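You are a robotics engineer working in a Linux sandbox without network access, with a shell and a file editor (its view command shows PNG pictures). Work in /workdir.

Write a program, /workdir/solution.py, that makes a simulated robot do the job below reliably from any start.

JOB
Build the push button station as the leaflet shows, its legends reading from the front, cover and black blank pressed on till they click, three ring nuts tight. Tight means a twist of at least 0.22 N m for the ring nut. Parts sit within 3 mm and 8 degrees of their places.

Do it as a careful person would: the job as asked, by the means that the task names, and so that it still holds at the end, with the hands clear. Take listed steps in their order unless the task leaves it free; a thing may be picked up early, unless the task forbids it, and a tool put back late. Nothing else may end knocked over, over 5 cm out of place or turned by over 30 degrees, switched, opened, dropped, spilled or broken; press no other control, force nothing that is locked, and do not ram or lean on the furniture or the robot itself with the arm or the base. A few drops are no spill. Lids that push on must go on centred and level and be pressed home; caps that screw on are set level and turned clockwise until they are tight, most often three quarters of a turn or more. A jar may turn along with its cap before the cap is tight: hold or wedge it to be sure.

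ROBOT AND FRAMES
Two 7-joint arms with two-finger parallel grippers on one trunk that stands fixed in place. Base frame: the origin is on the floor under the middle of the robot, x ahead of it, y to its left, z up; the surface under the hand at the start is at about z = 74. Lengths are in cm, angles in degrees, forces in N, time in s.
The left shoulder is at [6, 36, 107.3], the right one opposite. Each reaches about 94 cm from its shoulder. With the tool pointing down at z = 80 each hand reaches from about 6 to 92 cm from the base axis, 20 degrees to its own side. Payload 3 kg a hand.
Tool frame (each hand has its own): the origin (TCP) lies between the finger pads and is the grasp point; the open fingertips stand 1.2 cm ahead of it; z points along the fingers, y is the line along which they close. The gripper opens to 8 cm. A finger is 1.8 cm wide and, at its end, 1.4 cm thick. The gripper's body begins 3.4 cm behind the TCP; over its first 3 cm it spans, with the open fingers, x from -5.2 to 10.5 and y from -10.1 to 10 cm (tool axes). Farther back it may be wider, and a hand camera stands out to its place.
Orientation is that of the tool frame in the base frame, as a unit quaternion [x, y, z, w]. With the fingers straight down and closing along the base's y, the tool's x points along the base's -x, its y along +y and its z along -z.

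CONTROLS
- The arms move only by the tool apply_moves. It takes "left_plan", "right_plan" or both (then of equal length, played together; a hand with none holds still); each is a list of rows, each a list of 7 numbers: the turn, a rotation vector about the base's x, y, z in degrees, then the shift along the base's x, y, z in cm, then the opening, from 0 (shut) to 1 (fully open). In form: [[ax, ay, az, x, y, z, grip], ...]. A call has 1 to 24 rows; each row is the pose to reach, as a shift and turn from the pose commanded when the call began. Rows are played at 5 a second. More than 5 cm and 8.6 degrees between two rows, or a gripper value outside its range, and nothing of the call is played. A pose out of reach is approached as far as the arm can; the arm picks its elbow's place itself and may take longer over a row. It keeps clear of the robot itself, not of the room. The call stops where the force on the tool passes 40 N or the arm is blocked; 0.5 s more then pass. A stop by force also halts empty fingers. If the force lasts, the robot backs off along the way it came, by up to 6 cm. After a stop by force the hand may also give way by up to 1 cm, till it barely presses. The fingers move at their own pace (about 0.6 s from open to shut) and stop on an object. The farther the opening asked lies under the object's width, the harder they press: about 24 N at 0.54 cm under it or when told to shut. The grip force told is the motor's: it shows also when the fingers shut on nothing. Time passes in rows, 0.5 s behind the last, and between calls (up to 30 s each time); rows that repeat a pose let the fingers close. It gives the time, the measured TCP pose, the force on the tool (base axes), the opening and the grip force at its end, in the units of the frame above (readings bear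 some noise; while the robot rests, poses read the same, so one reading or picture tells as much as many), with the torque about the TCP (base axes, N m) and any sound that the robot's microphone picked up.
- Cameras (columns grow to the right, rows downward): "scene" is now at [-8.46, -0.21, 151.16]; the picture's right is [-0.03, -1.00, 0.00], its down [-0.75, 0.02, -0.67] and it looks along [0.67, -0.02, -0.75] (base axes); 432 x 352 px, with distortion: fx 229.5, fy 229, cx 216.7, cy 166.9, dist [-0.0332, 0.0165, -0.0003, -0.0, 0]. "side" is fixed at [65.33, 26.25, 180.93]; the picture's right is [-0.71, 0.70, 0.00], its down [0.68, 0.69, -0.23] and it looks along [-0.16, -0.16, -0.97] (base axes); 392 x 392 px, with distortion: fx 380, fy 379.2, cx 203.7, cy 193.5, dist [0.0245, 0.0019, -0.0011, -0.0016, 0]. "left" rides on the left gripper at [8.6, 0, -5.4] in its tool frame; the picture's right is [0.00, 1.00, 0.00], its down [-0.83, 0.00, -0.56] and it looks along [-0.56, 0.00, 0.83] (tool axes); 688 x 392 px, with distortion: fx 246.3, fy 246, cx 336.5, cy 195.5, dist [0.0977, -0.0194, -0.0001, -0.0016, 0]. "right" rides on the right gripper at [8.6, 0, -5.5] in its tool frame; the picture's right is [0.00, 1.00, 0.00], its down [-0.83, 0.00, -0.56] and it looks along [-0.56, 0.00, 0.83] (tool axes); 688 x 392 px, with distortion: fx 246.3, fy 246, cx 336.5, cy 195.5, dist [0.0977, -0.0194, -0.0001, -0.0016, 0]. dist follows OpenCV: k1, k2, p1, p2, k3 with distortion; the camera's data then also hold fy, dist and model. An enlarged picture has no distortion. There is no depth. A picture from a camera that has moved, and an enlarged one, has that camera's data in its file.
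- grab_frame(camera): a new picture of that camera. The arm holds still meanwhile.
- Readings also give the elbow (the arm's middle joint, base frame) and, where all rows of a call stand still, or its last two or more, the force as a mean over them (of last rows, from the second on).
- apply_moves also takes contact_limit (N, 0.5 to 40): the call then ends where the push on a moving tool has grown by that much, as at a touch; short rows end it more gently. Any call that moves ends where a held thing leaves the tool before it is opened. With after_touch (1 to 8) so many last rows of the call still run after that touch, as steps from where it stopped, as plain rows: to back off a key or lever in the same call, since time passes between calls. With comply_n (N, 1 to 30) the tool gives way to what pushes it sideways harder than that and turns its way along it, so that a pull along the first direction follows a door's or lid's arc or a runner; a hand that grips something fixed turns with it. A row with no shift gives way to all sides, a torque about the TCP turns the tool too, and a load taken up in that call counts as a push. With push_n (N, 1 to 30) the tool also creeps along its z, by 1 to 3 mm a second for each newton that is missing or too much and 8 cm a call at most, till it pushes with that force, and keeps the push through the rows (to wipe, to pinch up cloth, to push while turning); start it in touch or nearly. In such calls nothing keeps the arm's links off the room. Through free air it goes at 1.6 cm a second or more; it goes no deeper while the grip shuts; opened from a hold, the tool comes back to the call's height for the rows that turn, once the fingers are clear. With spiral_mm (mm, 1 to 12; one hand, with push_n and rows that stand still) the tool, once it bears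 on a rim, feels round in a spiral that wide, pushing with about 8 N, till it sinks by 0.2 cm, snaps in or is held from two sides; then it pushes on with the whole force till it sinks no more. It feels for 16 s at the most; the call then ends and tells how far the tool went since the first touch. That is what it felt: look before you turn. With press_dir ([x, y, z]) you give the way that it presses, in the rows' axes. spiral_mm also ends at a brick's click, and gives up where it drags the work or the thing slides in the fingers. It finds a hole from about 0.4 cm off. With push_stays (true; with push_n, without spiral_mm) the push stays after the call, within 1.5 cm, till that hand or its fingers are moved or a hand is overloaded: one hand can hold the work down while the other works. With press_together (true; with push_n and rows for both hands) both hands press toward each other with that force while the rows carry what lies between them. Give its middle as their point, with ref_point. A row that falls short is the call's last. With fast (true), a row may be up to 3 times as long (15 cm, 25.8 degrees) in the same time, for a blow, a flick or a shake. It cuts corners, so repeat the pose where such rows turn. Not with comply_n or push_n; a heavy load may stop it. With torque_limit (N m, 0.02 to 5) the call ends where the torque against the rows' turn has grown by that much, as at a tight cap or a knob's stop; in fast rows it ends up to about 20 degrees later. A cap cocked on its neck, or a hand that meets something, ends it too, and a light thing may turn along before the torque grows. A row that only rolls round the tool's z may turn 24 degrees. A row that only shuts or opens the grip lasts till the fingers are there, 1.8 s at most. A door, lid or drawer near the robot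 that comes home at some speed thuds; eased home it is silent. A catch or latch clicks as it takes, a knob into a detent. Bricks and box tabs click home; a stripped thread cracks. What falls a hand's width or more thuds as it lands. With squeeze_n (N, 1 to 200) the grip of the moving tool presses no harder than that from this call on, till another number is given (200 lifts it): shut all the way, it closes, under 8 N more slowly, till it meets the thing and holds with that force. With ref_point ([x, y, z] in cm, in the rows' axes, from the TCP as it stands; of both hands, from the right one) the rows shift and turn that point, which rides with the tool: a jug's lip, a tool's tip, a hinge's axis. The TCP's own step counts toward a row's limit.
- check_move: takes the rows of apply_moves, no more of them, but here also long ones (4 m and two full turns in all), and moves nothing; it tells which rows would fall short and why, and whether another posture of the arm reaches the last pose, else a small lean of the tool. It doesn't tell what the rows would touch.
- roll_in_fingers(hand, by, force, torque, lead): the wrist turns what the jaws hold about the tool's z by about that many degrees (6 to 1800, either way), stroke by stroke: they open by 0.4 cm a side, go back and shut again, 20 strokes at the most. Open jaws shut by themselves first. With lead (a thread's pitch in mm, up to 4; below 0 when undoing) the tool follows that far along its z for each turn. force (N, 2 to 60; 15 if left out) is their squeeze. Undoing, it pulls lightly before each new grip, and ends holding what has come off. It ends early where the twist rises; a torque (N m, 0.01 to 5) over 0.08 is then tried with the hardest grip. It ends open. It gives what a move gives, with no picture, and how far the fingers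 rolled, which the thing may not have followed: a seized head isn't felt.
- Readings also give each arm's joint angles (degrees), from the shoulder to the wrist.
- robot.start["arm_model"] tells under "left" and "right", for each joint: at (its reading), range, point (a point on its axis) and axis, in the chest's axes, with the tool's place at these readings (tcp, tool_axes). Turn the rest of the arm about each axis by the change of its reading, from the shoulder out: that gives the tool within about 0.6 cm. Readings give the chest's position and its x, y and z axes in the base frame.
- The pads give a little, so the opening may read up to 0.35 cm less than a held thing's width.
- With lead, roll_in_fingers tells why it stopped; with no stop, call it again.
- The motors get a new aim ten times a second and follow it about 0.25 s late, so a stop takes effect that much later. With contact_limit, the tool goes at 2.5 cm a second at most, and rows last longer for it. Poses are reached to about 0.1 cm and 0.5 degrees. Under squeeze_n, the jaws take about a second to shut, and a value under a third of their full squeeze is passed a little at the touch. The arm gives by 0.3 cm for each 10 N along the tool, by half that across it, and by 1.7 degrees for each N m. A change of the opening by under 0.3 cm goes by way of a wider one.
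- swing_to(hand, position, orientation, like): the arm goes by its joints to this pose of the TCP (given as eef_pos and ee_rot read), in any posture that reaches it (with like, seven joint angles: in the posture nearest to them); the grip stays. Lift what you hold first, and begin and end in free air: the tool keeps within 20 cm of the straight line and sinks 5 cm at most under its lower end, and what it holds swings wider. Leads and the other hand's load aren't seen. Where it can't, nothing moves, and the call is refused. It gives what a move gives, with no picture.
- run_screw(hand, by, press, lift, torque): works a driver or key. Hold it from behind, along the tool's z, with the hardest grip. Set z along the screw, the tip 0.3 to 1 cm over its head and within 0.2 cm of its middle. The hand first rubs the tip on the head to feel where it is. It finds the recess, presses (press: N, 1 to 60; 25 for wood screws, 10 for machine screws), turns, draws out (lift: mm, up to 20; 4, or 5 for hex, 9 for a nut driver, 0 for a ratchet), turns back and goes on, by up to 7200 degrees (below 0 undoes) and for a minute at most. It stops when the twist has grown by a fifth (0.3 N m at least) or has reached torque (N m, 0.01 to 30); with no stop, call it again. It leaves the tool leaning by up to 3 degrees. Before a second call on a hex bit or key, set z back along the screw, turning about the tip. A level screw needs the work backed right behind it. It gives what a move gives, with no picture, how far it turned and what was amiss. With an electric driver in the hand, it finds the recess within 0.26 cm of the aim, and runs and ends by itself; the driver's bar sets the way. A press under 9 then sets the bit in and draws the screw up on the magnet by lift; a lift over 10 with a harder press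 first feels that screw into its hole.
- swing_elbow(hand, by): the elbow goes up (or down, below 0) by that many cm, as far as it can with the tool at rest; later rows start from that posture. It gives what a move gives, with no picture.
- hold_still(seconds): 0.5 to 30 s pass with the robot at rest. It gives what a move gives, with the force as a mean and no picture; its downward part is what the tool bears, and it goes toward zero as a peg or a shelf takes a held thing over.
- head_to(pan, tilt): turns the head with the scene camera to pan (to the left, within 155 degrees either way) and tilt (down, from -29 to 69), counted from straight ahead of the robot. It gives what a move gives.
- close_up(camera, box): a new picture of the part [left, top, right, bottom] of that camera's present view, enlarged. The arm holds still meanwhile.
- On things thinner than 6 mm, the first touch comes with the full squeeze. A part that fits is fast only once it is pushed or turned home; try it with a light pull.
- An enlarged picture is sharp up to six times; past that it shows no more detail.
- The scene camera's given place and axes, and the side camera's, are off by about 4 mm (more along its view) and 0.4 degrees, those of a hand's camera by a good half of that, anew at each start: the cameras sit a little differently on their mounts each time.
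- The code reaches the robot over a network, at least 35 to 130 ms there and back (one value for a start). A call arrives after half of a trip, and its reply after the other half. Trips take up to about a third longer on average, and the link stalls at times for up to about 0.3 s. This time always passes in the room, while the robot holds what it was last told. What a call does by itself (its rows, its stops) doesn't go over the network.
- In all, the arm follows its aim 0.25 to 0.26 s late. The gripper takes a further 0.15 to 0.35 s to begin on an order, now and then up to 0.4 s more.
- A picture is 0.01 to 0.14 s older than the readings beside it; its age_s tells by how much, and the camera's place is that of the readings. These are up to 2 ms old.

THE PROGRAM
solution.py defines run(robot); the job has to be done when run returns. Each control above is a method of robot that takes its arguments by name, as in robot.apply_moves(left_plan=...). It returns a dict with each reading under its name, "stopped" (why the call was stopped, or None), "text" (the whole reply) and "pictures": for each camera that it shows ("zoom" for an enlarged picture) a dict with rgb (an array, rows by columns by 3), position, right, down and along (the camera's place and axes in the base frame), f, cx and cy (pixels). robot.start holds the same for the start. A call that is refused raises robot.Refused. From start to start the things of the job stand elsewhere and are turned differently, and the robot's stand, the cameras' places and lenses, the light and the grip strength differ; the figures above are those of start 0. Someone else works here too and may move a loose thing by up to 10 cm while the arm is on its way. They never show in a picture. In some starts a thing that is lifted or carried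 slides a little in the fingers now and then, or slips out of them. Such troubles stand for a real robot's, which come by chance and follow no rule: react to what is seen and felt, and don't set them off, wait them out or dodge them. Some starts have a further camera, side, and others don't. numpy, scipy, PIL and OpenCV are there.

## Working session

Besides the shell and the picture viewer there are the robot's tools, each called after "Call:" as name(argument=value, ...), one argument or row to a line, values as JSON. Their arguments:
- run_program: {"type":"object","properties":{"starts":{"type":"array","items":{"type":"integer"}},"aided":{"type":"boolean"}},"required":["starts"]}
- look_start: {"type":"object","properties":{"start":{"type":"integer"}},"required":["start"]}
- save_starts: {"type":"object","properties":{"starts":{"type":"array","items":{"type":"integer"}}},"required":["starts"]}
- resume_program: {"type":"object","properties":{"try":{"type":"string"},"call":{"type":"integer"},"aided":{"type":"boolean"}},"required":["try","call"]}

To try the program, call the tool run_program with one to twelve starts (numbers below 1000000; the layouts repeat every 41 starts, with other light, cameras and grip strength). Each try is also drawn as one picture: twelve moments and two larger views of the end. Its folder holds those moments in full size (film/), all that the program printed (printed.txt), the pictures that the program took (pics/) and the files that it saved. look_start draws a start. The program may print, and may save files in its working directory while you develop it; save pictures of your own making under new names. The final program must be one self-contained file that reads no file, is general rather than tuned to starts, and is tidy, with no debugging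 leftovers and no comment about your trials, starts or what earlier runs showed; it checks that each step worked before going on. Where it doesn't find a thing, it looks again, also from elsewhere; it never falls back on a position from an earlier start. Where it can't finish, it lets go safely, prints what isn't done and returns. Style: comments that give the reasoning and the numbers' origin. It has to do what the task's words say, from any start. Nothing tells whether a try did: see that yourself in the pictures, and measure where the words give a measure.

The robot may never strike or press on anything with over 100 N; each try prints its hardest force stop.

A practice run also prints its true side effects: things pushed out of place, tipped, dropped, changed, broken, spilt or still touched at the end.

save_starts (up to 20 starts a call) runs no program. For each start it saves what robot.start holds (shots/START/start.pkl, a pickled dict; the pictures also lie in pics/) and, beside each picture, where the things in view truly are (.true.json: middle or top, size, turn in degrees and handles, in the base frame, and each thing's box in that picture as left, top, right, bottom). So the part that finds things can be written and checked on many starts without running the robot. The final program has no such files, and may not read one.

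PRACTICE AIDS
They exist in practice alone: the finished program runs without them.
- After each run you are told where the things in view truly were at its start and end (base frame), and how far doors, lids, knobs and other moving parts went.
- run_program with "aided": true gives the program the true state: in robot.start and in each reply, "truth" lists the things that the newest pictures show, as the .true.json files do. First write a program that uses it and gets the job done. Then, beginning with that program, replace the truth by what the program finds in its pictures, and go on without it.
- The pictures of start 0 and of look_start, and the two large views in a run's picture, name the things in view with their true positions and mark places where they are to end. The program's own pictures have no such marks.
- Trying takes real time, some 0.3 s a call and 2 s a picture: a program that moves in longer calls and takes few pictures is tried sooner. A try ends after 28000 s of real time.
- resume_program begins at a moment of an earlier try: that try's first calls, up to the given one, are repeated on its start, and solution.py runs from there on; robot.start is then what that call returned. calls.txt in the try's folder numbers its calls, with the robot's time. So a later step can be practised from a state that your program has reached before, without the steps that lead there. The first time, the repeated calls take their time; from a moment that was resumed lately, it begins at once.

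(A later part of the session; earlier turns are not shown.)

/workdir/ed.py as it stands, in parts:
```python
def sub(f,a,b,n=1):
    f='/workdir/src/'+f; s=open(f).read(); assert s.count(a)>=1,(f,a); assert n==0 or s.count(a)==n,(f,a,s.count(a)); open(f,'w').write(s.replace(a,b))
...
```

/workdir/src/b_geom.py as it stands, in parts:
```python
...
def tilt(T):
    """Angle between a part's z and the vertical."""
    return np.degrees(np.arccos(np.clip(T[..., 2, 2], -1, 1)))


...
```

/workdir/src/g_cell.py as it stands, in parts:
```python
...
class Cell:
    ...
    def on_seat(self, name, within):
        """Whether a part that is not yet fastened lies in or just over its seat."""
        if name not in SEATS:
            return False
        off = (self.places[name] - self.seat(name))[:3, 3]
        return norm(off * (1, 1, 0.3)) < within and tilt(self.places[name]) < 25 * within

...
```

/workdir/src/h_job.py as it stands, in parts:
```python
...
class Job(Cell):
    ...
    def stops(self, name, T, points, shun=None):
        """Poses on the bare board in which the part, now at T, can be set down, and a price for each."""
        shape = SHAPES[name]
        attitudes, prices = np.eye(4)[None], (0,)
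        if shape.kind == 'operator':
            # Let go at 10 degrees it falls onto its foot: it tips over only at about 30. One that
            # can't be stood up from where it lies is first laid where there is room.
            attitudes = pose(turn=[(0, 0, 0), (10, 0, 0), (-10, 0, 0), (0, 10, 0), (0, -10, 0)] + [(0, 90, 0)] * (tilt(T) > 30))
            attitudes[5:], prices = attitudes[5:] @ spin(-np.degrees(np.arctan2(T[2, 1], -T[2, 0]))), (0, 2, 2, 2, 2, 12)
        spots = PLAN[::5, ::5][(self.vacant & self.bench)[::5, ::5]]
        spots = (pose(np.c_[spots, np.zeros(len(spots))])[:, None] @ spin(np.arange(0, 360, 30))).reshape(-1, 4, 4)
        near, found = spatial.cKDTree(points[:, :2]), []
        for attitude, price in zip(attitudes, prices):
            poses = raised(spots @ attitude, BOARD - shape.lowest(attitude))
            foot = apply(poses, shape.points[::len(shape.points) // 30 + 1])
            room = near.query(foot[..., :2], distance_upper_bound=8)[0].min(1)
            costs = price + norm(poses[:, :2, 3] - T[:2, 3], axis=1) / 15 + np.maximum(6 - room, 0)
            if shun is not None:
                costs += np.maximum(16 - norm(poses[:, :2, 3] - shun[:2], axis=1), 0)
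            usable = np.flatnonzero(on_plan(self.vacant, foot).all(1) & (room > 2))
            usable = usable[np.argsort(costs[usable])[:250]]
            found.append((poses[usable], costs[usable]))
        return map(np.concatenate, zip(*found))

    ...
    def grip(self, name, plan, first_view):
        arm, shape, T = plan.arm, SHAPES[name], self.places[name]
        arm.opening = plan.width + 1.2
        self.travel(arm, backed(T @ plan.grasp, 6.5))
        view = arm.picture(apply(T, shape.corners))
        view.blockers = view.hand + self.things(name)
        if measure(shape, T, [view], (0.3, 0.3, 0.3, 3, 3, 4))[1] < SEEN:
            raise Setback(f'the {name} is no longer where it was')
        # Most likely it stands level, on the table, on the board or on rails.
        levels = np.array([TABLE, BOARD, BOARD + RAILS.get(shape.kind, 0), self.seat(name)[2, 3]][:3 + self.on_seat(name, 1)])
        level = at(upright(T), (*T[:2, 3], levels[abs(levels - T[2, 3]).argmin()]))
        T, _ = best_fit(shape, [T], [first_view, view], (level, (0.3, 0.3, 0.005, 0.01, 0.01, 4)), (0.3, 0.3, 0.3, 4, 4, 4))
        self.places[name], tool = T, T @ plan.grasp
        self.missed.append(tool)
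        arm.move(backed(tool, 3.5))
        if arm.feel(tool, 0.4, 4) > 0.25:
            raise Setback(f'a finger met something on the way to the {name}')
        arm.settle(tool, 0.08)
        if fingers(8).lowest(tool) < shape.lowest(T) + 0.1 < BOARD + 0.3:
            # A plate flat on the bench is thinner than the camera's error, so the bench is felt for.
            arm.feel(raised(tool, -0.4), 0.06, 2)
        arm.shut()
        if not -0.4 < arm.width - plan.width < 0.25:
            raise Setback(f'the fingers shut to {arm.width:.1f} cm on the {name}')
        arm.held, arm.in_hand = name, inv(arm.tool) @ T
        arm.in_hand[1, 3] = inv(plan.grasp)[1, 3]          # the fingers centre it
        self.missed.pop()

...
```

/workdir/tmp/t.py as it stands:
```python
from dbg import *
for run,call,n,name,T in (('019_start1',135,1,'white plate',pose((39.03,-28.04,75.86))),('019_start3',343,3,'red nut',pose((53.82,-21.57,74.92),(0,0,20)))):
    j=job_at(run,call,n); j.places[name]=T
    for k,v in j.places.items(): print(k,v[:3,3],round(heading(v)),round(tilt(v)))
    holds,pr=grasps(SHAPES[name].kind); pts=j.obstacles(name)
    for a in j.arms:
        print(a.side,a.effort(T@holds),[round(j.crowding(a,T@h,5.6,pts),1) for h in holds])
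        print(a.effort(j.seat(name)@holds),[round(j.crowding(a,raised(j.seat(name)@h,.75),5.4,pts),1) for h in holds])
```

```bash
cd /workdir; cat src/z_dev.py build.py ed.py lg.sh py t.py dbg.py reg.py show.py
```

```text
# ================================================================ development harness (not in the final file)
import pickle as _pk, time as _tm, sys as _sys, traceback as _tb, os as _os
np.set_printoptions(precision=2, suppress=True, linewidth=200)
_LOG = None; _S = dict(calls=0, t=0, views=0, truth=[], t0=0, fits=0)
def _log(*a): print(f"[{_S['calls']} {_S['t']:.0f}s]", *a, file=_LOG, flush=True)
def _p(T): return f"{T[:3,3]} h{heading(T):.1f} t{tilt(T):.1f}"
def _tp(T): y, l = yaw_and_lean(T); return f"{T[:3,3]} y{y:.1f} l{norm(l):.1f}"
class _Robot:
    def __init__(s, r): s._r = r; s.start = r.start; s.Refused = r.Refused
    def __getattr__(s, n):
        f = getattr(s._r, n)
        def g(**k):
            _S['calls'] += 1
            try: r = f(**k)
            except s.Refused as e:
                _log('REFUSED', n, str(e)[:300]); raise
            _S['t'] = r.get('t', _S['t'])
            if r.get('truth'): _S['truth'] = r['truth']
            if n == 'check_move' and 'every row' not in r['text']: _log('  check', r['text'][:200])
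            if n == 'roll_in_fingers': _log('  roll', k['by'], r[k['hand'] + '_eef_pos'], {a: b for a, b in r.items() if not a.startswith(('left', 'right', 'chest', 'head', 'text', 'pictures', 'truth'))}, 'w', r[k['hand'] + '_gripper_width'])
            if n == 'swing_to': _log('  swing', k['hand'], r[k['hand'] + '_joint angles'], r['stopped'])
            if n == 'apply_moves':
                h = 'left' if 'left_plan' in k else 'right'
                o = {a: b for a, b in k.items() if not a.endswith('_plan')}
                T = pose(r[h + '_eef_pos'], Rotation.from_quat(r[h + '_ee_rot']).as_rotvec(degrees=True))
                ex = {a: b for a, b in r.items() if not a.startswith(('left', 'right', 'chest', 'head', 'stopped')) and a not in ('t', 'text', 'pictures', 'truth')}
                who = [f.name for f in _tb.extract_stack()[-6:-1] if f.name not in ('play', 'follow', '<genexpr>', 'w', 'g')][-2:]
                _log(' ', '.'.join(who), h[0], len(k[h + '_plan']), o or '', _tp(T), 'F', r[h + '_wrist_force'], 'Tz', r[h + '_ft_torque'][2], 'w', r[h + '_gripper_width'], ('J ' + str([round(j) for j in r[h + '_joint angles']])) if 'travel' in who else '',
                     ('STOP ' + r['stopped'][11:].replace('the force on the tool changed by as much as was asked','contact').split('; the commanded')[0][:130]) if r['stopped'] else '', str(ex)[:200] if ex else '')
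            return r
        return g
_view_init = View.__init__
def _vi(self, picture, correction=np.eye(4)):
    _view_init(self, picture, correction); _S['views'] += 1; self.n = _S['views']; self.picture = picture; self.truth = _S['truth']
View.__init__ = _vi
def _name(shape):
    return next((n for n, s in SHAPES.items() if s is shape), 'station')
def _true(shape, T):
    c = apply(T, shape.middle); key = {'nut': 'ring nut', 'blank': 'blank', 'box': 'station box', 'cover': 'station cover'}.get(shape.kind, _name(shape).split()[0] + (' b' if shape.kind == 'operator' else ' l'))
    ts = [t for t in _S['truth'] if key in t['name'] and 'centre' in t]
    if not ts: return ''
    t = min(ts, key=lambda t: norm(np.array(t['centre']) - c))
    if shape.kind == 'box': c = apply(T, (0, 1, 1.9))
    return f"err {c - t['centre']} true y{t.get('yaw')} t{t.get('tilt')}"
def _save(view):
    if not getattr(view, 'saved', 0):
        view.saved = 1; cv2.imwrite(f'v{view.n:03d}.png', view.rgb[..., ::-1])
def _dump(what, shape, views, **k):
    _S['fits'] += 1
    for v in views: _save(v)
    def ref(s): return ('fingers', round(-2 * s.prisms[1].outline[:, 1].max(), 1)) if s.kind == 'hand' else _name(s)
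    rec = dict(k, what=what, i=_S['fits'], shape=_name(shape), built=_JOB.built, views=[dict(n=v.n, pic={a: b for a, b in v.picture.items() if a != 'rgb'}, camera=v.camera, tool=getattr(v, 'tool', None), blockers=[(ref(s), T) for s, T in v.blockers]) for v in views])
    if 'known' in rec: rec['known'] = [(ref(s), T) for s, T in rec['known']]
    _pk.dump(rec, _REC); _REC.flush()
    return _S['fits']
_measure, _sight, _align = measure, sight, align
def measure(shape, T, views, spread, axes=np.eye(4)):
    R, q = _measure(shape, T, views, spread, axes)
    if not _S.get('quiet'):
        i = _dump('measure', shape, views, T=T, spread=spread, axes=axes, R=R, q=q)
        d = inv(axes)[:3, :3]
        _log(f"  fit#{i} {_tb.extract_stack()[-2].name.replace('<genexpr>', 'wide')} {_name(shape)} v{[v.n for v in views]} q{q:.2f} d{d @ (apply(R, shape.middle) - apply(T, shape.middle))} r{d @ turn_between(T, R)} -> {_p(R)}", _true(shape, R))
    return R, q
def sight(shape, view, known=(), last=None, tries=5):
    _S['quiet'] = 1; f = _sight(shape, view, known, last, tries); _S['quiet'] = 0
    i = _dump('sight', shape, [view], known=list(known), last=last, found=f, R=f[0][1] if f else None)
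    _log(f"  sight#{i} {_name(shape)} v{view.n}", [round(float(s), 2) for s, _ in f], (_p(f[0][1]) + ' ' + _true(shape, f[0][1])) if f else '')
    return f
def align(shape, views, places, spread, **k):
    x, q = _align(shape, views, places, spread, **k)
    if len(spread) > 6:
        for v in views: _save(v)
        _log('  calib', [v.n for v in views], x, f'q{q:.2f}')
    return x, q
def _wrap(cls, n):
    f = getattr(cls, n)
    def w(self, *a, **k):
        _log(n.upper(), *[x if isinstance(x, str) else x.side if isinstance(x, Arm) else '' for x in a], f"(wall {_tm.time() - _S['t0']:.0f})")
        if n == 'fit':
            _pk.dump(dict(places=self.places, built=self.built, clutter=self.clutter, vacant=self.vacant, bench=self.bench, engaged=self.engaged, head_error=self.head_error, arms=[(a_.correction, a_.opening, a_.mount, {**a_.lens, 'rgb': a_.lens['rgb'][..., :0]}) for a_ in self.arms]), open(f"state{_S['calls']}.pkl", 'wb'))
        try: r = f(self, *a, **k)
        except Setback as e:
            if not getattr(e, 'logged', 0): e.logged = 1; _log('SETBACK', type(e).__name__, e)
            raise
        if n == 'choose' and r: _log('  plan', r.arm.side, 'pick', _tp(self.places[a[0]] @ r.grasp), 'place', _tp(r.goal @ r.grasp), 'FINAL' if r.turn is not None else 'STOPOVER')
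        return r
    setattr(cls, n, w)
for _n in ('survey', 'calibrate', 'fit', 'locate', 'choose', 'make_room', 'grip', 'insert', 'put_down', 'fasten', 'check', 'free_hands'): _wrap(Job, _n)
_pic = Arm.picture
def _picture(self, points=None):
    v = _pic(self, points); d = gap(v.tool, self.tool)
    if d[0] > 0.025: _log(f'  picture v{v.n} tool differs', (v.tool - self.tool)[:3, 3], f'{d[1]:.2f}')
    return v
Arm.picture = _picture
_job_init = Job.__init__
def _ji(self, robot):
    global _JOB
    _job_init(self, robot); _JOB = self
    if RESUME:
        st = _pk.loads(RESUME)
        for a_, (a_.correction, a_.opening, a_.mount, a_.lens) in zip(self.arms, st.pop('arms')): pass
        self.__dict__.update(st); self.prepare = lambda: None
    fit = self.fit
    def fit2(name):
        if name in self.built: return
        if UNTIL and list(SEATS).index(name) >= UNTIL: raise KeyboardInterrupt
        return fit(name)
    self.fit = fit2
Job.__init__ = _ji
_run = run
def run(robot):
    global _LOG, _REC
    _LOG = open('log.txt', 'w'); _REC = open('fits.pkl', 'wb'); _S['t0'] = _tm.time()
    if RESUME:
        robot.start.setdefault('pictures', {}); robot.start.update({k: v for k, v in _pk.loads(START).items() if k not in robot.start})
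        robot.start['pictures'] = _pk.loads(START)['pictures']
    try: _run(_Robot(robot))
    except KeyboardInterrupt: print('stopped as asked')
    except Exception: _log(_tb.format_exc()); print(_tb.format_exc()[-600:])
    _log('END', f"wall {_tm.time() - _S['t0']:.0f}"); print('t', _S['t'], 'wall', round(_tm.time() - _S['t0']))
"""build.py [final] | [until=N] [resume=path] [exp=file] [drop=name:rows,...]"""
import sys,glob,pickle
a=dict(x.split('=') if '=' in x else (x,1) for x in sys.argv[1:])
src='\n'.join(open(f).read().rstrip('\n')+'\n' for f in sorted(glob.glob('/workdir/src/[a-y]_*.py')))
if 'final' not in a:
    res=st=None
    if 'resume' in a:
        res=open(a['resume'],'rb').read()
        s=pickle.load(open('/workdir/shots/0/start.pkl','rb'))
        st=pickle.dumps(dict(arm_model=s['arm_model'],pictures={k:{**v,'rgb':v['rgb'][...,:0]} for k,v in s['pictures'].items()}))
    src+=f"\nUNTIL={int(a.get('until',0))}\nDROP={float(a.get('drop',0))}\nRESUME={res!r}\nSTART={st!r}\n"+open('/workdir/src/z_dev.py').read()
    if 'exp' in a: src+='\n'+open(a['exp']).read()
open('/workdir/solution.py','w').write(src)
compile(src,'solution.py','exec'); print(len(src.splitlines()),'lines')
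def sub(f,a,b,n=1):
    f='/workdir/src/'+f; s=open(f).read(); assert s.count(a)>=1,(f,a); assert n==0 or s.count(a)==n,(f,a,s.count(a)); open(f,'w').write(s.replace(a,b))
def between(f,a,b,new):
    f='/workdir/src/'+f; s=open(f).read(); i=s.index(a); j=s.index(b,i) if b else len(s); open(f,'w').write(s[:i]+new+s[j:])
#!/bin/bash
# lg.sh run 'from pattern' [n] : part of a log
f=$(ls -d /workdir/runs/$1*| head -1)/log.txt; [ -d /workdir/runs/$1 ] && f=/workdir/runs/$1/log.txt
awk -v p="$2" '$0~p{s=1} s' $f | sed 's/  */ /g; s/, /,/g; s/{.contact_limit.: /{c/' | cut -c1-${W:-200} | head -${3:-50}
#!/bin/bash
cd /workdir; OMP_NUM_THREADS=1 OPENBLAS_NUM_THREADS=1 PYTHONPATH=$PYTHONPATH:/workdir timeout ${TMO:-560} python3 "$@"
from dbg import *
F=fits('021_start4')
for i in (14,17,19):
    x=F[i]; v=views_of(x)[0]; known=[(shape_of(n),T) for n,T in x['known']]
    print([(round(m,2),round(heading(T))) for m,T in sight(BOX,v,known,pose((53.4,2.05,74.95)))])
import os
def plan(run,call,n,name,T):
    st=sorted(int(f[5:-4]) for f in os.listdir(rundir(run)) if f.startswith('state'))
    j=job_at(run,[s for s in st if s>call][0],n); j.places[name]=T; t=time.time(); p=j.choose(name,j.arms[0])
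    def tp(T): y,l=yaw_and_lean(T); return f"{T[:3,3]} y{y:.0f} l{norm(l):.0f}"
    print(name,p and (p.arm.side,p.width,tp(T@p.grasp),tp(p.goal@p.grasp),round(tilt(p.goal)),p.turn is not None),round(time.time()-t,1))
plan('021_start6',156,6,'white plate',pose((32.94,-5.26,74.99),(0,0,62)))
plan('021_start1',67,1,'white operator',pose((55.39,27.9,76.66),(0,0,-95))@pose(turn=(0,88,0)))
from dev import *
class Fake:
    Refused=RuntimeError
    def __init__(s,n): s.start=pickle.load(open(f'/workdir/shots/{n%41}/start.pkl','rb'))
    def check_move(s,**k): return {}
def job_at(run,call,n):
    j=Job(Fake(n)); st=pickle.load(open(f'{rundir(run)}/state{call}.pkl','rb')); st.pop('arms'); j.__dict__.update(st); j.park=lambda a:None
    return j
"""reg.py run... : replays the first survey of these runs and compares with the layout's truth"""
from dev import *
import json,re,os
from multiprocessing import Pool
def key(n): return {'ring nut':'nut','black hole blank':'blank','station box':'box','station cover':'cover'}.get(n,n.replace(' button','').replace(' legend',''))
def truth(s):
    TT={}
    for f in glob.glob(f'shots/{s%41}/pics/*.true.json'):
        j=json.load(open(f)); j=j if isinstance(j,list) else j.get('things',j)
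        for t in j: TT[(key(t['name']),tuple(t['centre']))]=t
    return TT
def one(r):
    s=int(re.search(r'start(\d+)',r)[1]); TT=truth(s)
    if not TT: return r+' no truth'
    v=views_of(fits(r)[1])[0] if os.path.exists(f'runs/{r}/fits.pkl') else survey_of(load(r))
    known=[]; out=''; t0=time.time(); low=9; fp=0
    for n in sorted(SHAPES,key=lambda n:-SHAPES[n].radius):
        f=sight(SHAPES[n],v,known,tries=7); k=n if 'nut' not in n else 'nut'
        ds=[min([norm(np.array(t[1][:2])-apply(T,SHAPES[n].middle)[:2]) for t in TT if t[0]==k] or [0]) for m,T in f]
        fp=max([fp]+[m for (m,T),d in zip(f,ds) if d>4])
        if not f: out+=f'{n}: NONE; '; continue
        m,T=f[0]
        if m>.6*SEEN: known.append((SHAPES[n],T))
        if ds[0]>2.2 or m<.3: out+=f'{n}: {m:.2f} d{ds[0]:.1f}; '
        elif n in('box','red plate','green plate','white plate') and abs(heading(T))>10: out+=f'{n}: h{heading(T):.0f}; '
    return f'{r} {time.time()-t0:.0f}s fp{fp:.2f} '+out
if __name__=='__main__':
    rs=sorted({os.path.basename(d) for a in sys.argv[1:] for d in glob.glob(f'runs/{a}*')})
    with Pool(min(os.cpu_count(),8)) as p:
        for o in p.imap(one,rs): print(o)
"""show.py run fit#... : overlays -> tmp/m.png"""
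from dev import *
F=fits(sys.argv[1]); ims=[]; lab=[]
for i in sys.argv[2:]:
    x=F[int(i)]; sh=shape_of(x['shape'],x['built'])
    for v in views_of(x):
        ims.append(draw(v,[(sh,x['R'])] if x['R'] is not None else [])); lab.append(f"#{i} v{v.n} {x['shape']} q{x.get('q',0):.2f}")
cv2.imwrite('tmp/m.png',mont(ims,2 if len(ims)>1 else 1,688 if ims[0].shape[1]<1000 else None,lab))
```

```bash
cd /workdir; python3 - <<'E'
from ed import *
sub('h_job.py',"+ [(0, 90, 0)] * (tilt(T) > 30))","+ [(0, 90, 0)] * int(tilt(T) > 30))")
sub('h_job.py',"[:3 + self.on_seat(name, 1)])","[:3 + int(self.on_seat(name, 1))])")
E
cat dev.py | head -60; ./py t.py; ./py reg.py 012 013 017 019 021
```

```text
import sys,pickle,cv2,numpy as np,time,glob
sys.path.insert(0,'/workdir')
from mont import mont
src='\n'.join(open(f).read() for f in sorted(glob.glob('/workdir/src/[a-y]_*.py')))
exec(compile(src,'sol','exec'),globals())
np.set_printoptions(precision=3,suppress=True,linewidth=170)
def draw(view,items,scale=1):
    im=cv2.resize(view.rgb[...,::-1].copy(),None,fx=scale,fy=scale,interpolation=cv2.INTER_CUBIC)
    for sh,T in items:
        for u in (view.project(apply(T,visible_edges(sh,T,view)[:,:3]))+.5)*scale-.5:
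            cv2.circle(im,(int(round(u[0]*16)),int(round(u[1]*16))),12,(255,0,255),-1,cv2.LINE_AA,4)
    return im
def rundir(r): return r if r.startswith('/') else sorted(glob.glob(f'/workdir/runs/{r}*'))[0] if not __import__('os').path.isdir(f'/workdir/runs/{r}') else f'/workdir/runs/{r}'
def load(r): return pickle.load(open(f'/workdir/runs/{r}/log.pkl','rb'))
def shape_of(n,built=()):
    return fingers(n[1]) if isinstance(n,tuple) else station_shape(built) if n=='station' else SHAPES[n]
def fits(r):
    out={}; f=open(rundir(r)+'/fits.pkl','rb')
    while True:
        try: x=pickle.load(f); x['run']=r; out[x['i']]=x
        except EOFError: return out
def views_of(x):
    vs=[]
    for d in x['views']:
        v=View(dict(d['pic'],rgb=cv2.imread(f"{rundir(x['run'])}/v{d['n']:03d}.png")[...,::-1].copy())); v.camera=d['camera']; v.tool=d['tool']; v.n=d['n']
        v.blockers=[(shape_of(n,x['built']),T) for n,T in d['blockers']]; vs.append(v)
    return vs
def survey_of(L):
    wide=dict(L[0][1]); wide.pop('dist',None)
    return View(stitched(wide,[l[1] for l in L if l[0]=='tile']))
PAL=dict(board=(90,130,90),wood=(90,130,160),red=(0,0,255),green=(0,255,0),gold=(0,220,255),blue=(255,80,0),black=(0,0,0),white=(255,255,255),metal=(255,0,255))
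def classes(v):
    m=np.stack([v.paints[k]*(.9 if k=='metal' else 1) for k in PAL]+[np.full(v.rgb.shape[:2],.4)])
    return np.array(list(PAL.values())+[(255,255,0)],np.uint8)[m.argmax(0)]
[(np.float64(0.5), 0)]
[(np.float64(0.58), 0)]
[(np.float64(0.42), 0)]
white plate ('left', np.float64(5.11), '[32.94 -5.26 76.23] y-28 l0', '[43.261 -3.221 81.01 ] y-90 l0', 0, True) 0.1
white operator ('left', np.float64(2.98), '[54.98  23.215 76.824] y85 l27', '[56.294 28.    76.785] y-0 l25', 90, False) 1.5
012_start0 11s fp0.27 leaflet: 0.64 d2.2; 
012_start16 10s fp0.73 leaflet: 0.73 d4.1; red operator: 0.32 d2.4; 
012_start18 8s fp0.30 
012_start5 12s fp0.29 
013_start0 14s fp0.30 leaflet: 0.68 d2.4; 
013_start14 15s fp0.31 
013_start9 12s fp0.36 green plate: 0.18 d2.5; 
017_start1 10s fp0.32 
017_start3 12s fp0.30 
017_start4 9s fp0.32 
019_start1 10s fp0.30 
019_start2 10s fp0.32 leaflet: 0.70 d3.4; 
019_start3 9s fp0.31 
019_start4 10s fp0.33 
021_start1 12s fp0.25 
021_start2 15s fp0.32 leaflet: 0.70 d3.4; 
021_start3 10s fp0.31 
021_start4 12s fp0.32 
021_start6 9s fp0.34 leaflet: 0.68 d2.3; 
021_start7 9s fp0.32 
```

```bash
cd /workdir; python3 build.py
```

```text
1624 lines
```

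Call:
run_program(
  starts=[1,2,3,4,6,7],
  aided=true,
)

```text
start 1: the program ran to its end; ended at 1154 s after 538 calls; force stops 0; side effects: none; picture: runs/024_start1/film.png
truly, at the start (base frame, cm): white button operator middle [51.5, 36.5, 77.4], turned -93.0 degrees; white legend plate middle [39.0, -28.0, 75.9], turned -90.0 degrees; green button operator middle [48.7, 20.3, 78.3], turned -69.0 degrees; green legend plate middle [39.0, -35.0, 75.9], turned -90.0 degrees; red button operator middle [38.0, 17.2, 78.3], turned -69.0 degrees; red legend plate middle [39.0, -21.0, 75.9], turned -90.0 degrees; station cover middle [59.8, -3.0, 76.5], turned -90.0 degrees; ring nut middle [50.4, -24.1, 75.4], turned 81.0 degrees; ring nut middle [56.8, -27.6, 75.4], turned 158.0 degrees; ring nut middle [50.0, -34.9, 75.4], turned -90.0 degrees; black hole blank middle [61.9, 18.1, 75.7], turned -52.0 degrees; station box middle [48.0, -2.0, 76.8], turned -90.0 degrees; green kit board middle [49.0, -3.0, 75.0], turned -90.0 degrees
truly, at the end (base frame, cm): white button operator middle [47.6, 6.7, 79.0], turned -92.0 degrees; white legend plate middle [48.2, 6.7, 79.9], turned -90.0 degrees; green button operator middle [47.5, 0.2, 79.0], turned -93.0 degrees; green legend plate middle [48.1, 0.2, 79.9], turned -91.0 degrees; red button operator middle [47.5, -6.3, 79.0], turned -92.0 degrees; red legend plate middle [48.1, -6.3, 79.9], turned -91.0 degrees; station cover middle [47.9, -3.1, 79.1], turned -91.0 degrees; ring nut middle [47.5, -6.3, 80.6], turned -13.0 degrees; ring nut middle [47.6, 6.7, 80.6], turned -104.0 degrees; ring nut middle [47.5, 0.2, 80.6], turned -12.0 degrees; black hole blank middle [47.4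, -12.8, 79.9], turned 72.0 degrees; orange relay middle [56.9, -82.2, 77.7], turned -90.0 degrees; blue work shirt middle [61.7, -52.7, 78.4]
Setback: the white nut did not get tight
Setback: the blank did not click
Setback: the blank did not click
Setback: the blank did not click
Setback: the blank did not click
Setback: the blank did not click
Setback: the blank did not click
Gave up: the blank did not click
Not done: blank
t 1154.3 wall 1063

start 2: the program ran to its end; ended at 213 s after 242 calls; force stops 0; side effects: none; picture: runs/024_start2/film.png
truly, at the start (base frame, cm): white button operator middle [34.0, -9.3, 78.3], turned 158.0 degrees; white legend plate middle [39.0, -33.0, 75.9], turned -90.0 degrees; green button operator middle [37.5, 14.3, 78.3], turned 52.0 degrees; green legend plate middle [39.0, -40.0, 75.9], turned -90.0 degrees; red button operator middle [54.6, 25.1, 78.3], turned -167.0 degrees; red legend plate middle [39.0, -26.0, 75.9], turned -90.0 degrees; station cover middle [59.8, -8.0, 76.5], turned -90.0 degrees; ring nut middle [50.0, -27.5, 75.4], turned -90.0 degrees; ring nut middle [55.0, -33.7, 75.4], turned -90.0 degrees; ring nut middle [48.7, -41.1, 75.4], turned -166.0 degrees; black hole blank middle [58.7, 12.4, 75.7], turned -7.0 degrees; station box middle [48.0, -7.0, 76.8], turned -90.0 degrees; green kit board middle [49.0, -8.0, 75.0], turned -90.0 degrees; leaflet middle [85.4, -11.4, 87.3], turned -84.0 degrees; blue work shirt middle [61.7, -57.7, 78.4]
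truly, at the end (base frame, cm): white button operator middle [40.9, 5.4, 76.8], turned 2.0 degrees; white legend plate middle [39.0, -33.0, 75.9], turned -90.0 degrees; green button operator middle [38.5, 23.1, 78.3], turned 30.0 degrees; green legend plate middle [39.0, -40.0, 75.9], turned -90.0 degrees; red button operator middle [54.6, 25.1, 78.3], turned -167.0 degrees; red legend plate middle [39.0, -26.0, 75.9], turned -90.0 degrees; station cover middle [59.8, -8.0, 76.5], turned -90.0 degrees; ring nut middle [50.0, -27.5, 75.4], turned -90.0 degrees; ring nut middle [55.0, -33.7, 75.4], turned -90.0 degrees; ring nut middle [48.7, -41.1, 75.4], turned -166.0 degrees; black hole blank middle [58.7, 12.4, 75.7], turned -7.0 degrees; blue work shirt middle [61.7, -57.7, 78.4]
Setback: the white operator slipped out of the fingers
Setback: found no way to take the white operator
Setback: found no way to take the white operator
Setback: found no way to take the white operator
Setback: found no way to take the white operator
Setback: found no way to take the white operator
Gave up: found no way to take the white operator
Not done: white operator, green operator, red operator, cover, white plate, green plate, red plate, white nut, green nut, red nut, blank
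t 209.5 wall 775

start 3: the program ran to its end; ended at 1007 s after 440 calls; force stops 0; side effects: none; picture: runs/024_start3/film.png
truly, at the start (base frame, cm): white button operator middle [38.1, 13.8, 78.3], turned 2.0 degrees; white legend plate middle [44.0, -28.0, 75.9], turned -90.0 degrees; green button operator middle [74.8, 19.6, 77.4], turned 3.0 degrees; green legend plate middle [44.0, -35.0, 75.9], turned -90.0 degrees; red button operator middle [75.8, 29.8, 77.4], turned 145.0 degrees; red legend plate middle [44.0, -21.0, 75.9], turned -90.0 degrees; station cover middle [64.8, -3.0, 76.5], turned -90.0 degrees; ring nut middle [55.0, -22.5, 75.4], turned -90.0 degrees; ring nut middle [60.0, -28.7, 75.4], turned -90.0 degrees; ring nut middle [55.0, -34.9, 75.4], turned -90.0 degrees; black hole blank middle [65.0, 17.0, 75.7], turned -90.0 degrees; station box middle [53.0, -2.0, 76.8], turned -90.0 degrees; green kit board middle [54.0, -3.0, 75.0], turned -90.0 degrees
truly, at the end (base frame, cm): white button operator middle [52.6, 6.7, 79.0], turned -92.0 degrees; white legend plate middle [53.2, 6.8, 79.9], turned -90.0 degrees; green button operator middle [52.6, 0.2, 79.0], turned -2.0 degrees; green legend plate middle [53.2, 0.2, 79.9], turned -91.0 degrees; red button operator middle [52.6, -6.3, 79.0], turned 88.0 degrees; red legend plate middle [53.2, -6.3, 79.9], turned -89.0 degrees; station cover middle [53.0, -3.0, 79.1], turned -90.0 degrees; ring nut middle [52.6, 6.7, 80.6], turned -148.0 degrees; ring nut middle [52.6, 0.2, 80.6], turned -12.0 degrees; ring nut middle [52.6, -6.3, 80.6], turned 168.0 degrees; black hole blank middle [52.6, -12.8, 79.9], turned 4.0 degrees
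Setback: the white nut slipped out of the fingers
Setback: the fingers shut to 0.0 cm on the green nut
Setback: the blank did not click
Setback: the blank did not click
Setback: the blank did not click
Setback: the blank did not click
Setback: the blank did not click
Setback: the blank did not click
Gave up: the blank did not click
Not done: blank
t 1007.1 wall 965

start 4: the program ran to its end; ended at 908 s after 389 calls; force stops 0; side effects: none; picture: runs/024_start4/film.png
truly, at the start (base frame, cm): white button operator middle [41.9, 25.6, 78.3], turned 163.0 degrees; white legend plate middle [44.0, -23.0, 75.9], turned -90.0 degrees; green button operator middle [39.0, 33.7, 78.3], turned -31.0 degrees; green legend plate middle [44.0, -30.0, 75.9], turned -90.0 degrees; red button operator middle [56.4, 25.3, 78.3], turned 151.0 degrees; red legend plate middle [44.0, -16.0, 75.9], turned -90.0 degrees; station cover middle [64.8, 2.0, 76.5], turned -90.0 degrees; ring nut middle [53.8, -15.9, 75.4], turned 14.0 degrees; ring nut middle [60.0, -23.7, 75.4], turned -90.0 degrees; ring nut middle [55.0, -29.9, 75.4], turned -90.0 degrees; black hole blank middle [63.2, 20.1, 75.7], turned -4.0 degrees; station box middle [53.0, 3.0, 76.8], turned -90.0 degrees; green kit board middle [54.0, 2.0, 75.0], turned -90.0 degrees; leaflet middle [88.3, 2.7, 87.3], turned -75.0 degrees
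truly, at the end (base frame, cm): white button operator middle [52.6, 11.7, 79.0], turned 179.0 degrees; white legend plate middle [53.2, 11.7, 79.9], turned -89.0 degrees; green button operator middle [52.7, 5.3, 79.0], turned -91.0 degrees; green legend plate middle [53.2, 5.3, 79.9], turned -89.0 degrees; red button operator middle [52.7, -1.2, 79.0], turned 88.0 degrees; red legend plate middle [53.2, -1.2, 79.9], turned -89.0 degrees; station cover middle [53.0, 2.0, 79.1], turned -89.0 degrees; ring nut middle [52.7, -1.2, 80.6], turned -103.0 degrees; ring nut middle [52.7, 5.3, 80.6], turned -149.0 degrees; ring nut middle [52.6, 11.7, 80.6], turned -58.0 degrees; black hole blank middle [52.7, -7.7, 79.9], turned 17.0 degrees; orange relay middle [61.9, -77.2, 77.7], turned -90.0 degrees
Setback: the blank did not click
Setback: the blank did not click
Setback: the blank did not click
Setback: the blank did not click
Setback: the blank did not click
Setback: the blank did not click
Gave up: the blank did not click
Not done: blank
t 908.4 wall 923

start 6: the program ran to its end; ended at 845 s after 355 calls; force stops 0; side effects: none; picture: runs/024_start6/film.png
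truly, at the start (base frame, cm): white button operator middle [30.1, 12.1, 78.3], turned -76.0 degrees; white legend plate middle [34.0, -38.0, 75.9], turned -90.0 degrees; green button operator middle [29.5, 18.3, 78.3], turned 120.0 degrees; green legend plate middle [34.0, -45.0, 75.9], turned -90.0 degrees; red button operator middle [64.8, -12.5, 77.4], turned -97.0 degrees; red legend plate middle [34.0, -31.0, 75.9], turned -90.0 degrees; station cover middle [54.8, -13.0, 76.5], turned -90.0 degrees; ring nut middle [45.0, -32.5, 75.4], turned -90.0 degrees; ring nut middle [50.0, -38.7, 75.4], turned -90.0 degrees; ring nut middle [43.9, -40.8, 75.4], turned -85.0 degrees; black hole blank middle [55.0, 7.0, 75.7], turned -90.0 degrees; station box middle [43.0, -12.0, 76.8], turned -90.0 degrees; green kit board middle [44.0, -13.0, 75.0], turned -90.0 degrees; leaflet middle [82.4, -14.1, 87.3], turned -102.0 degrees
truly, at the end (base frame, cm): white button operator middle [42.6, -3.2, 79.0], turned 178.0 degrees; white legend plate middle [43.2, -3.2, 79.9], turned -89.0 degrees; green button operator middle [42.6, -9.7, 79.0], turned 88.0 degrees; green legend plate middle [43.2, -9.7, 79.9], turned -88.0 degrees; red button operator middle [42.6, -16.2, 79.0], turned -92.0 degrees; red legend plate middle [43.2, -16.2, 79.9], turned -90.0 degrees; station cover middle [43.0, -13.0, 79.1], turned -90.0 degrees; ring nut middle [42.6, -16.2, 80.6], turned 167.0 degrees; ring nut middle [42.6, -3.2, 80.6], turned -100.0 degrees; ring nut middle [42.6, -9.7, 80.6], turned -102.0 degrees; black hole blank middle [42.6, -22.7, 79.9], turned 167.0 degrees; blue work shirt middle [56.7, -62.7, 78.4]
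The station is built.
t 845.0 wall 836

start 7: the program ran to its end; ended at 395 s after 240 calls; force stops 0; side effects: none; picture: runs/024_start7/film.png
truly, at the start (base frame, cm): white button operator middle [42.3, 16.4, 78.3], turned -107.0 degrees; white legend plate middle [39.0, -43.0, 75.9], turned -90.0 degrees; green button operator middle [40.3, -9.8, 78.3], turned -155.0 degrees; green legend plate middle [39.0, -50.0, 75.9], turned -90.0 degrees; red button operator middle [44.5, 1.5, 78.3], turned 57.0 degrees; red legend plate middle [39.0, -36.0, 75.9], turned -90.0 degrees; station cover middle [59.8, -18.0, 76.5], turned -90.0 degrees; ring nut middle [50.0, -37.5, 75.4], turned -90.0 degrees; ring nut middle [55.0, -43.7, 75.4], turned -90.0 degrees; ring nut middle [51.8, -50.6, 75.4], turned -69.0 degrees; black hole blank middle [60.0, 2.0, 75.7], turned -90.0 degrees; station box middle [48.0, -17.0, 76.8], turned -90.0 degrees; green kit board middle [49.0, -18.0, 75.0], turned -90.0 degrees; leaflet middle [78.5, -5.5, 87.3], turned -92.0 degrees
truly, at the end (base frame, cm): white button operator middle [47.5, -8.2, 78.9], turned -180.0 degrees; white legend plate middle [48.1, -8.2, 79.9], turned -90.0 degrees; green button operator middle [47.5, -14.7, 78.9], turned 180.0 degrees; green legend plate middle [59.3, -21.3, 75.0], turned -90.0 degrees; red button operator middle [47.5, -21.3, 78.9], turned 0.0 degrees; red legend plate middle [39.0, -36.0, 75.9], turned -90.0 degrees; station cover middle [47.9, -18.0, 79.1], turned -90.0 degrees; ring nut middle [50.0, -37.5, 75.4], turned -90.0 degrees; ring nut middle [55.0, -43.7, 75.4], turned -90.0 degrees; ring nut middle [51.8, -50.6, 75.4], turned -69.0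 degrees; black hole blank middle [60.0, 2.0, 75.7], turned -90.0 degrees; blue work shirt middle [61.7, -67.7, 78.4]
Setback: the green plate slipped out of the fingers
Setback: a finger met something on the way to the green plate
Setback: a finger met something on the way to the green plate
Setback: a finger met something on the way to the green plate
Setback: a finger met something on the way to the green plate
Setback: a finger met something on the way to the green plate
Gave up: a finger met something on the way to the green plate
Not done: green plate, red plate, white nut, green nut, red nut, blank
t 395.3 wall 381
```

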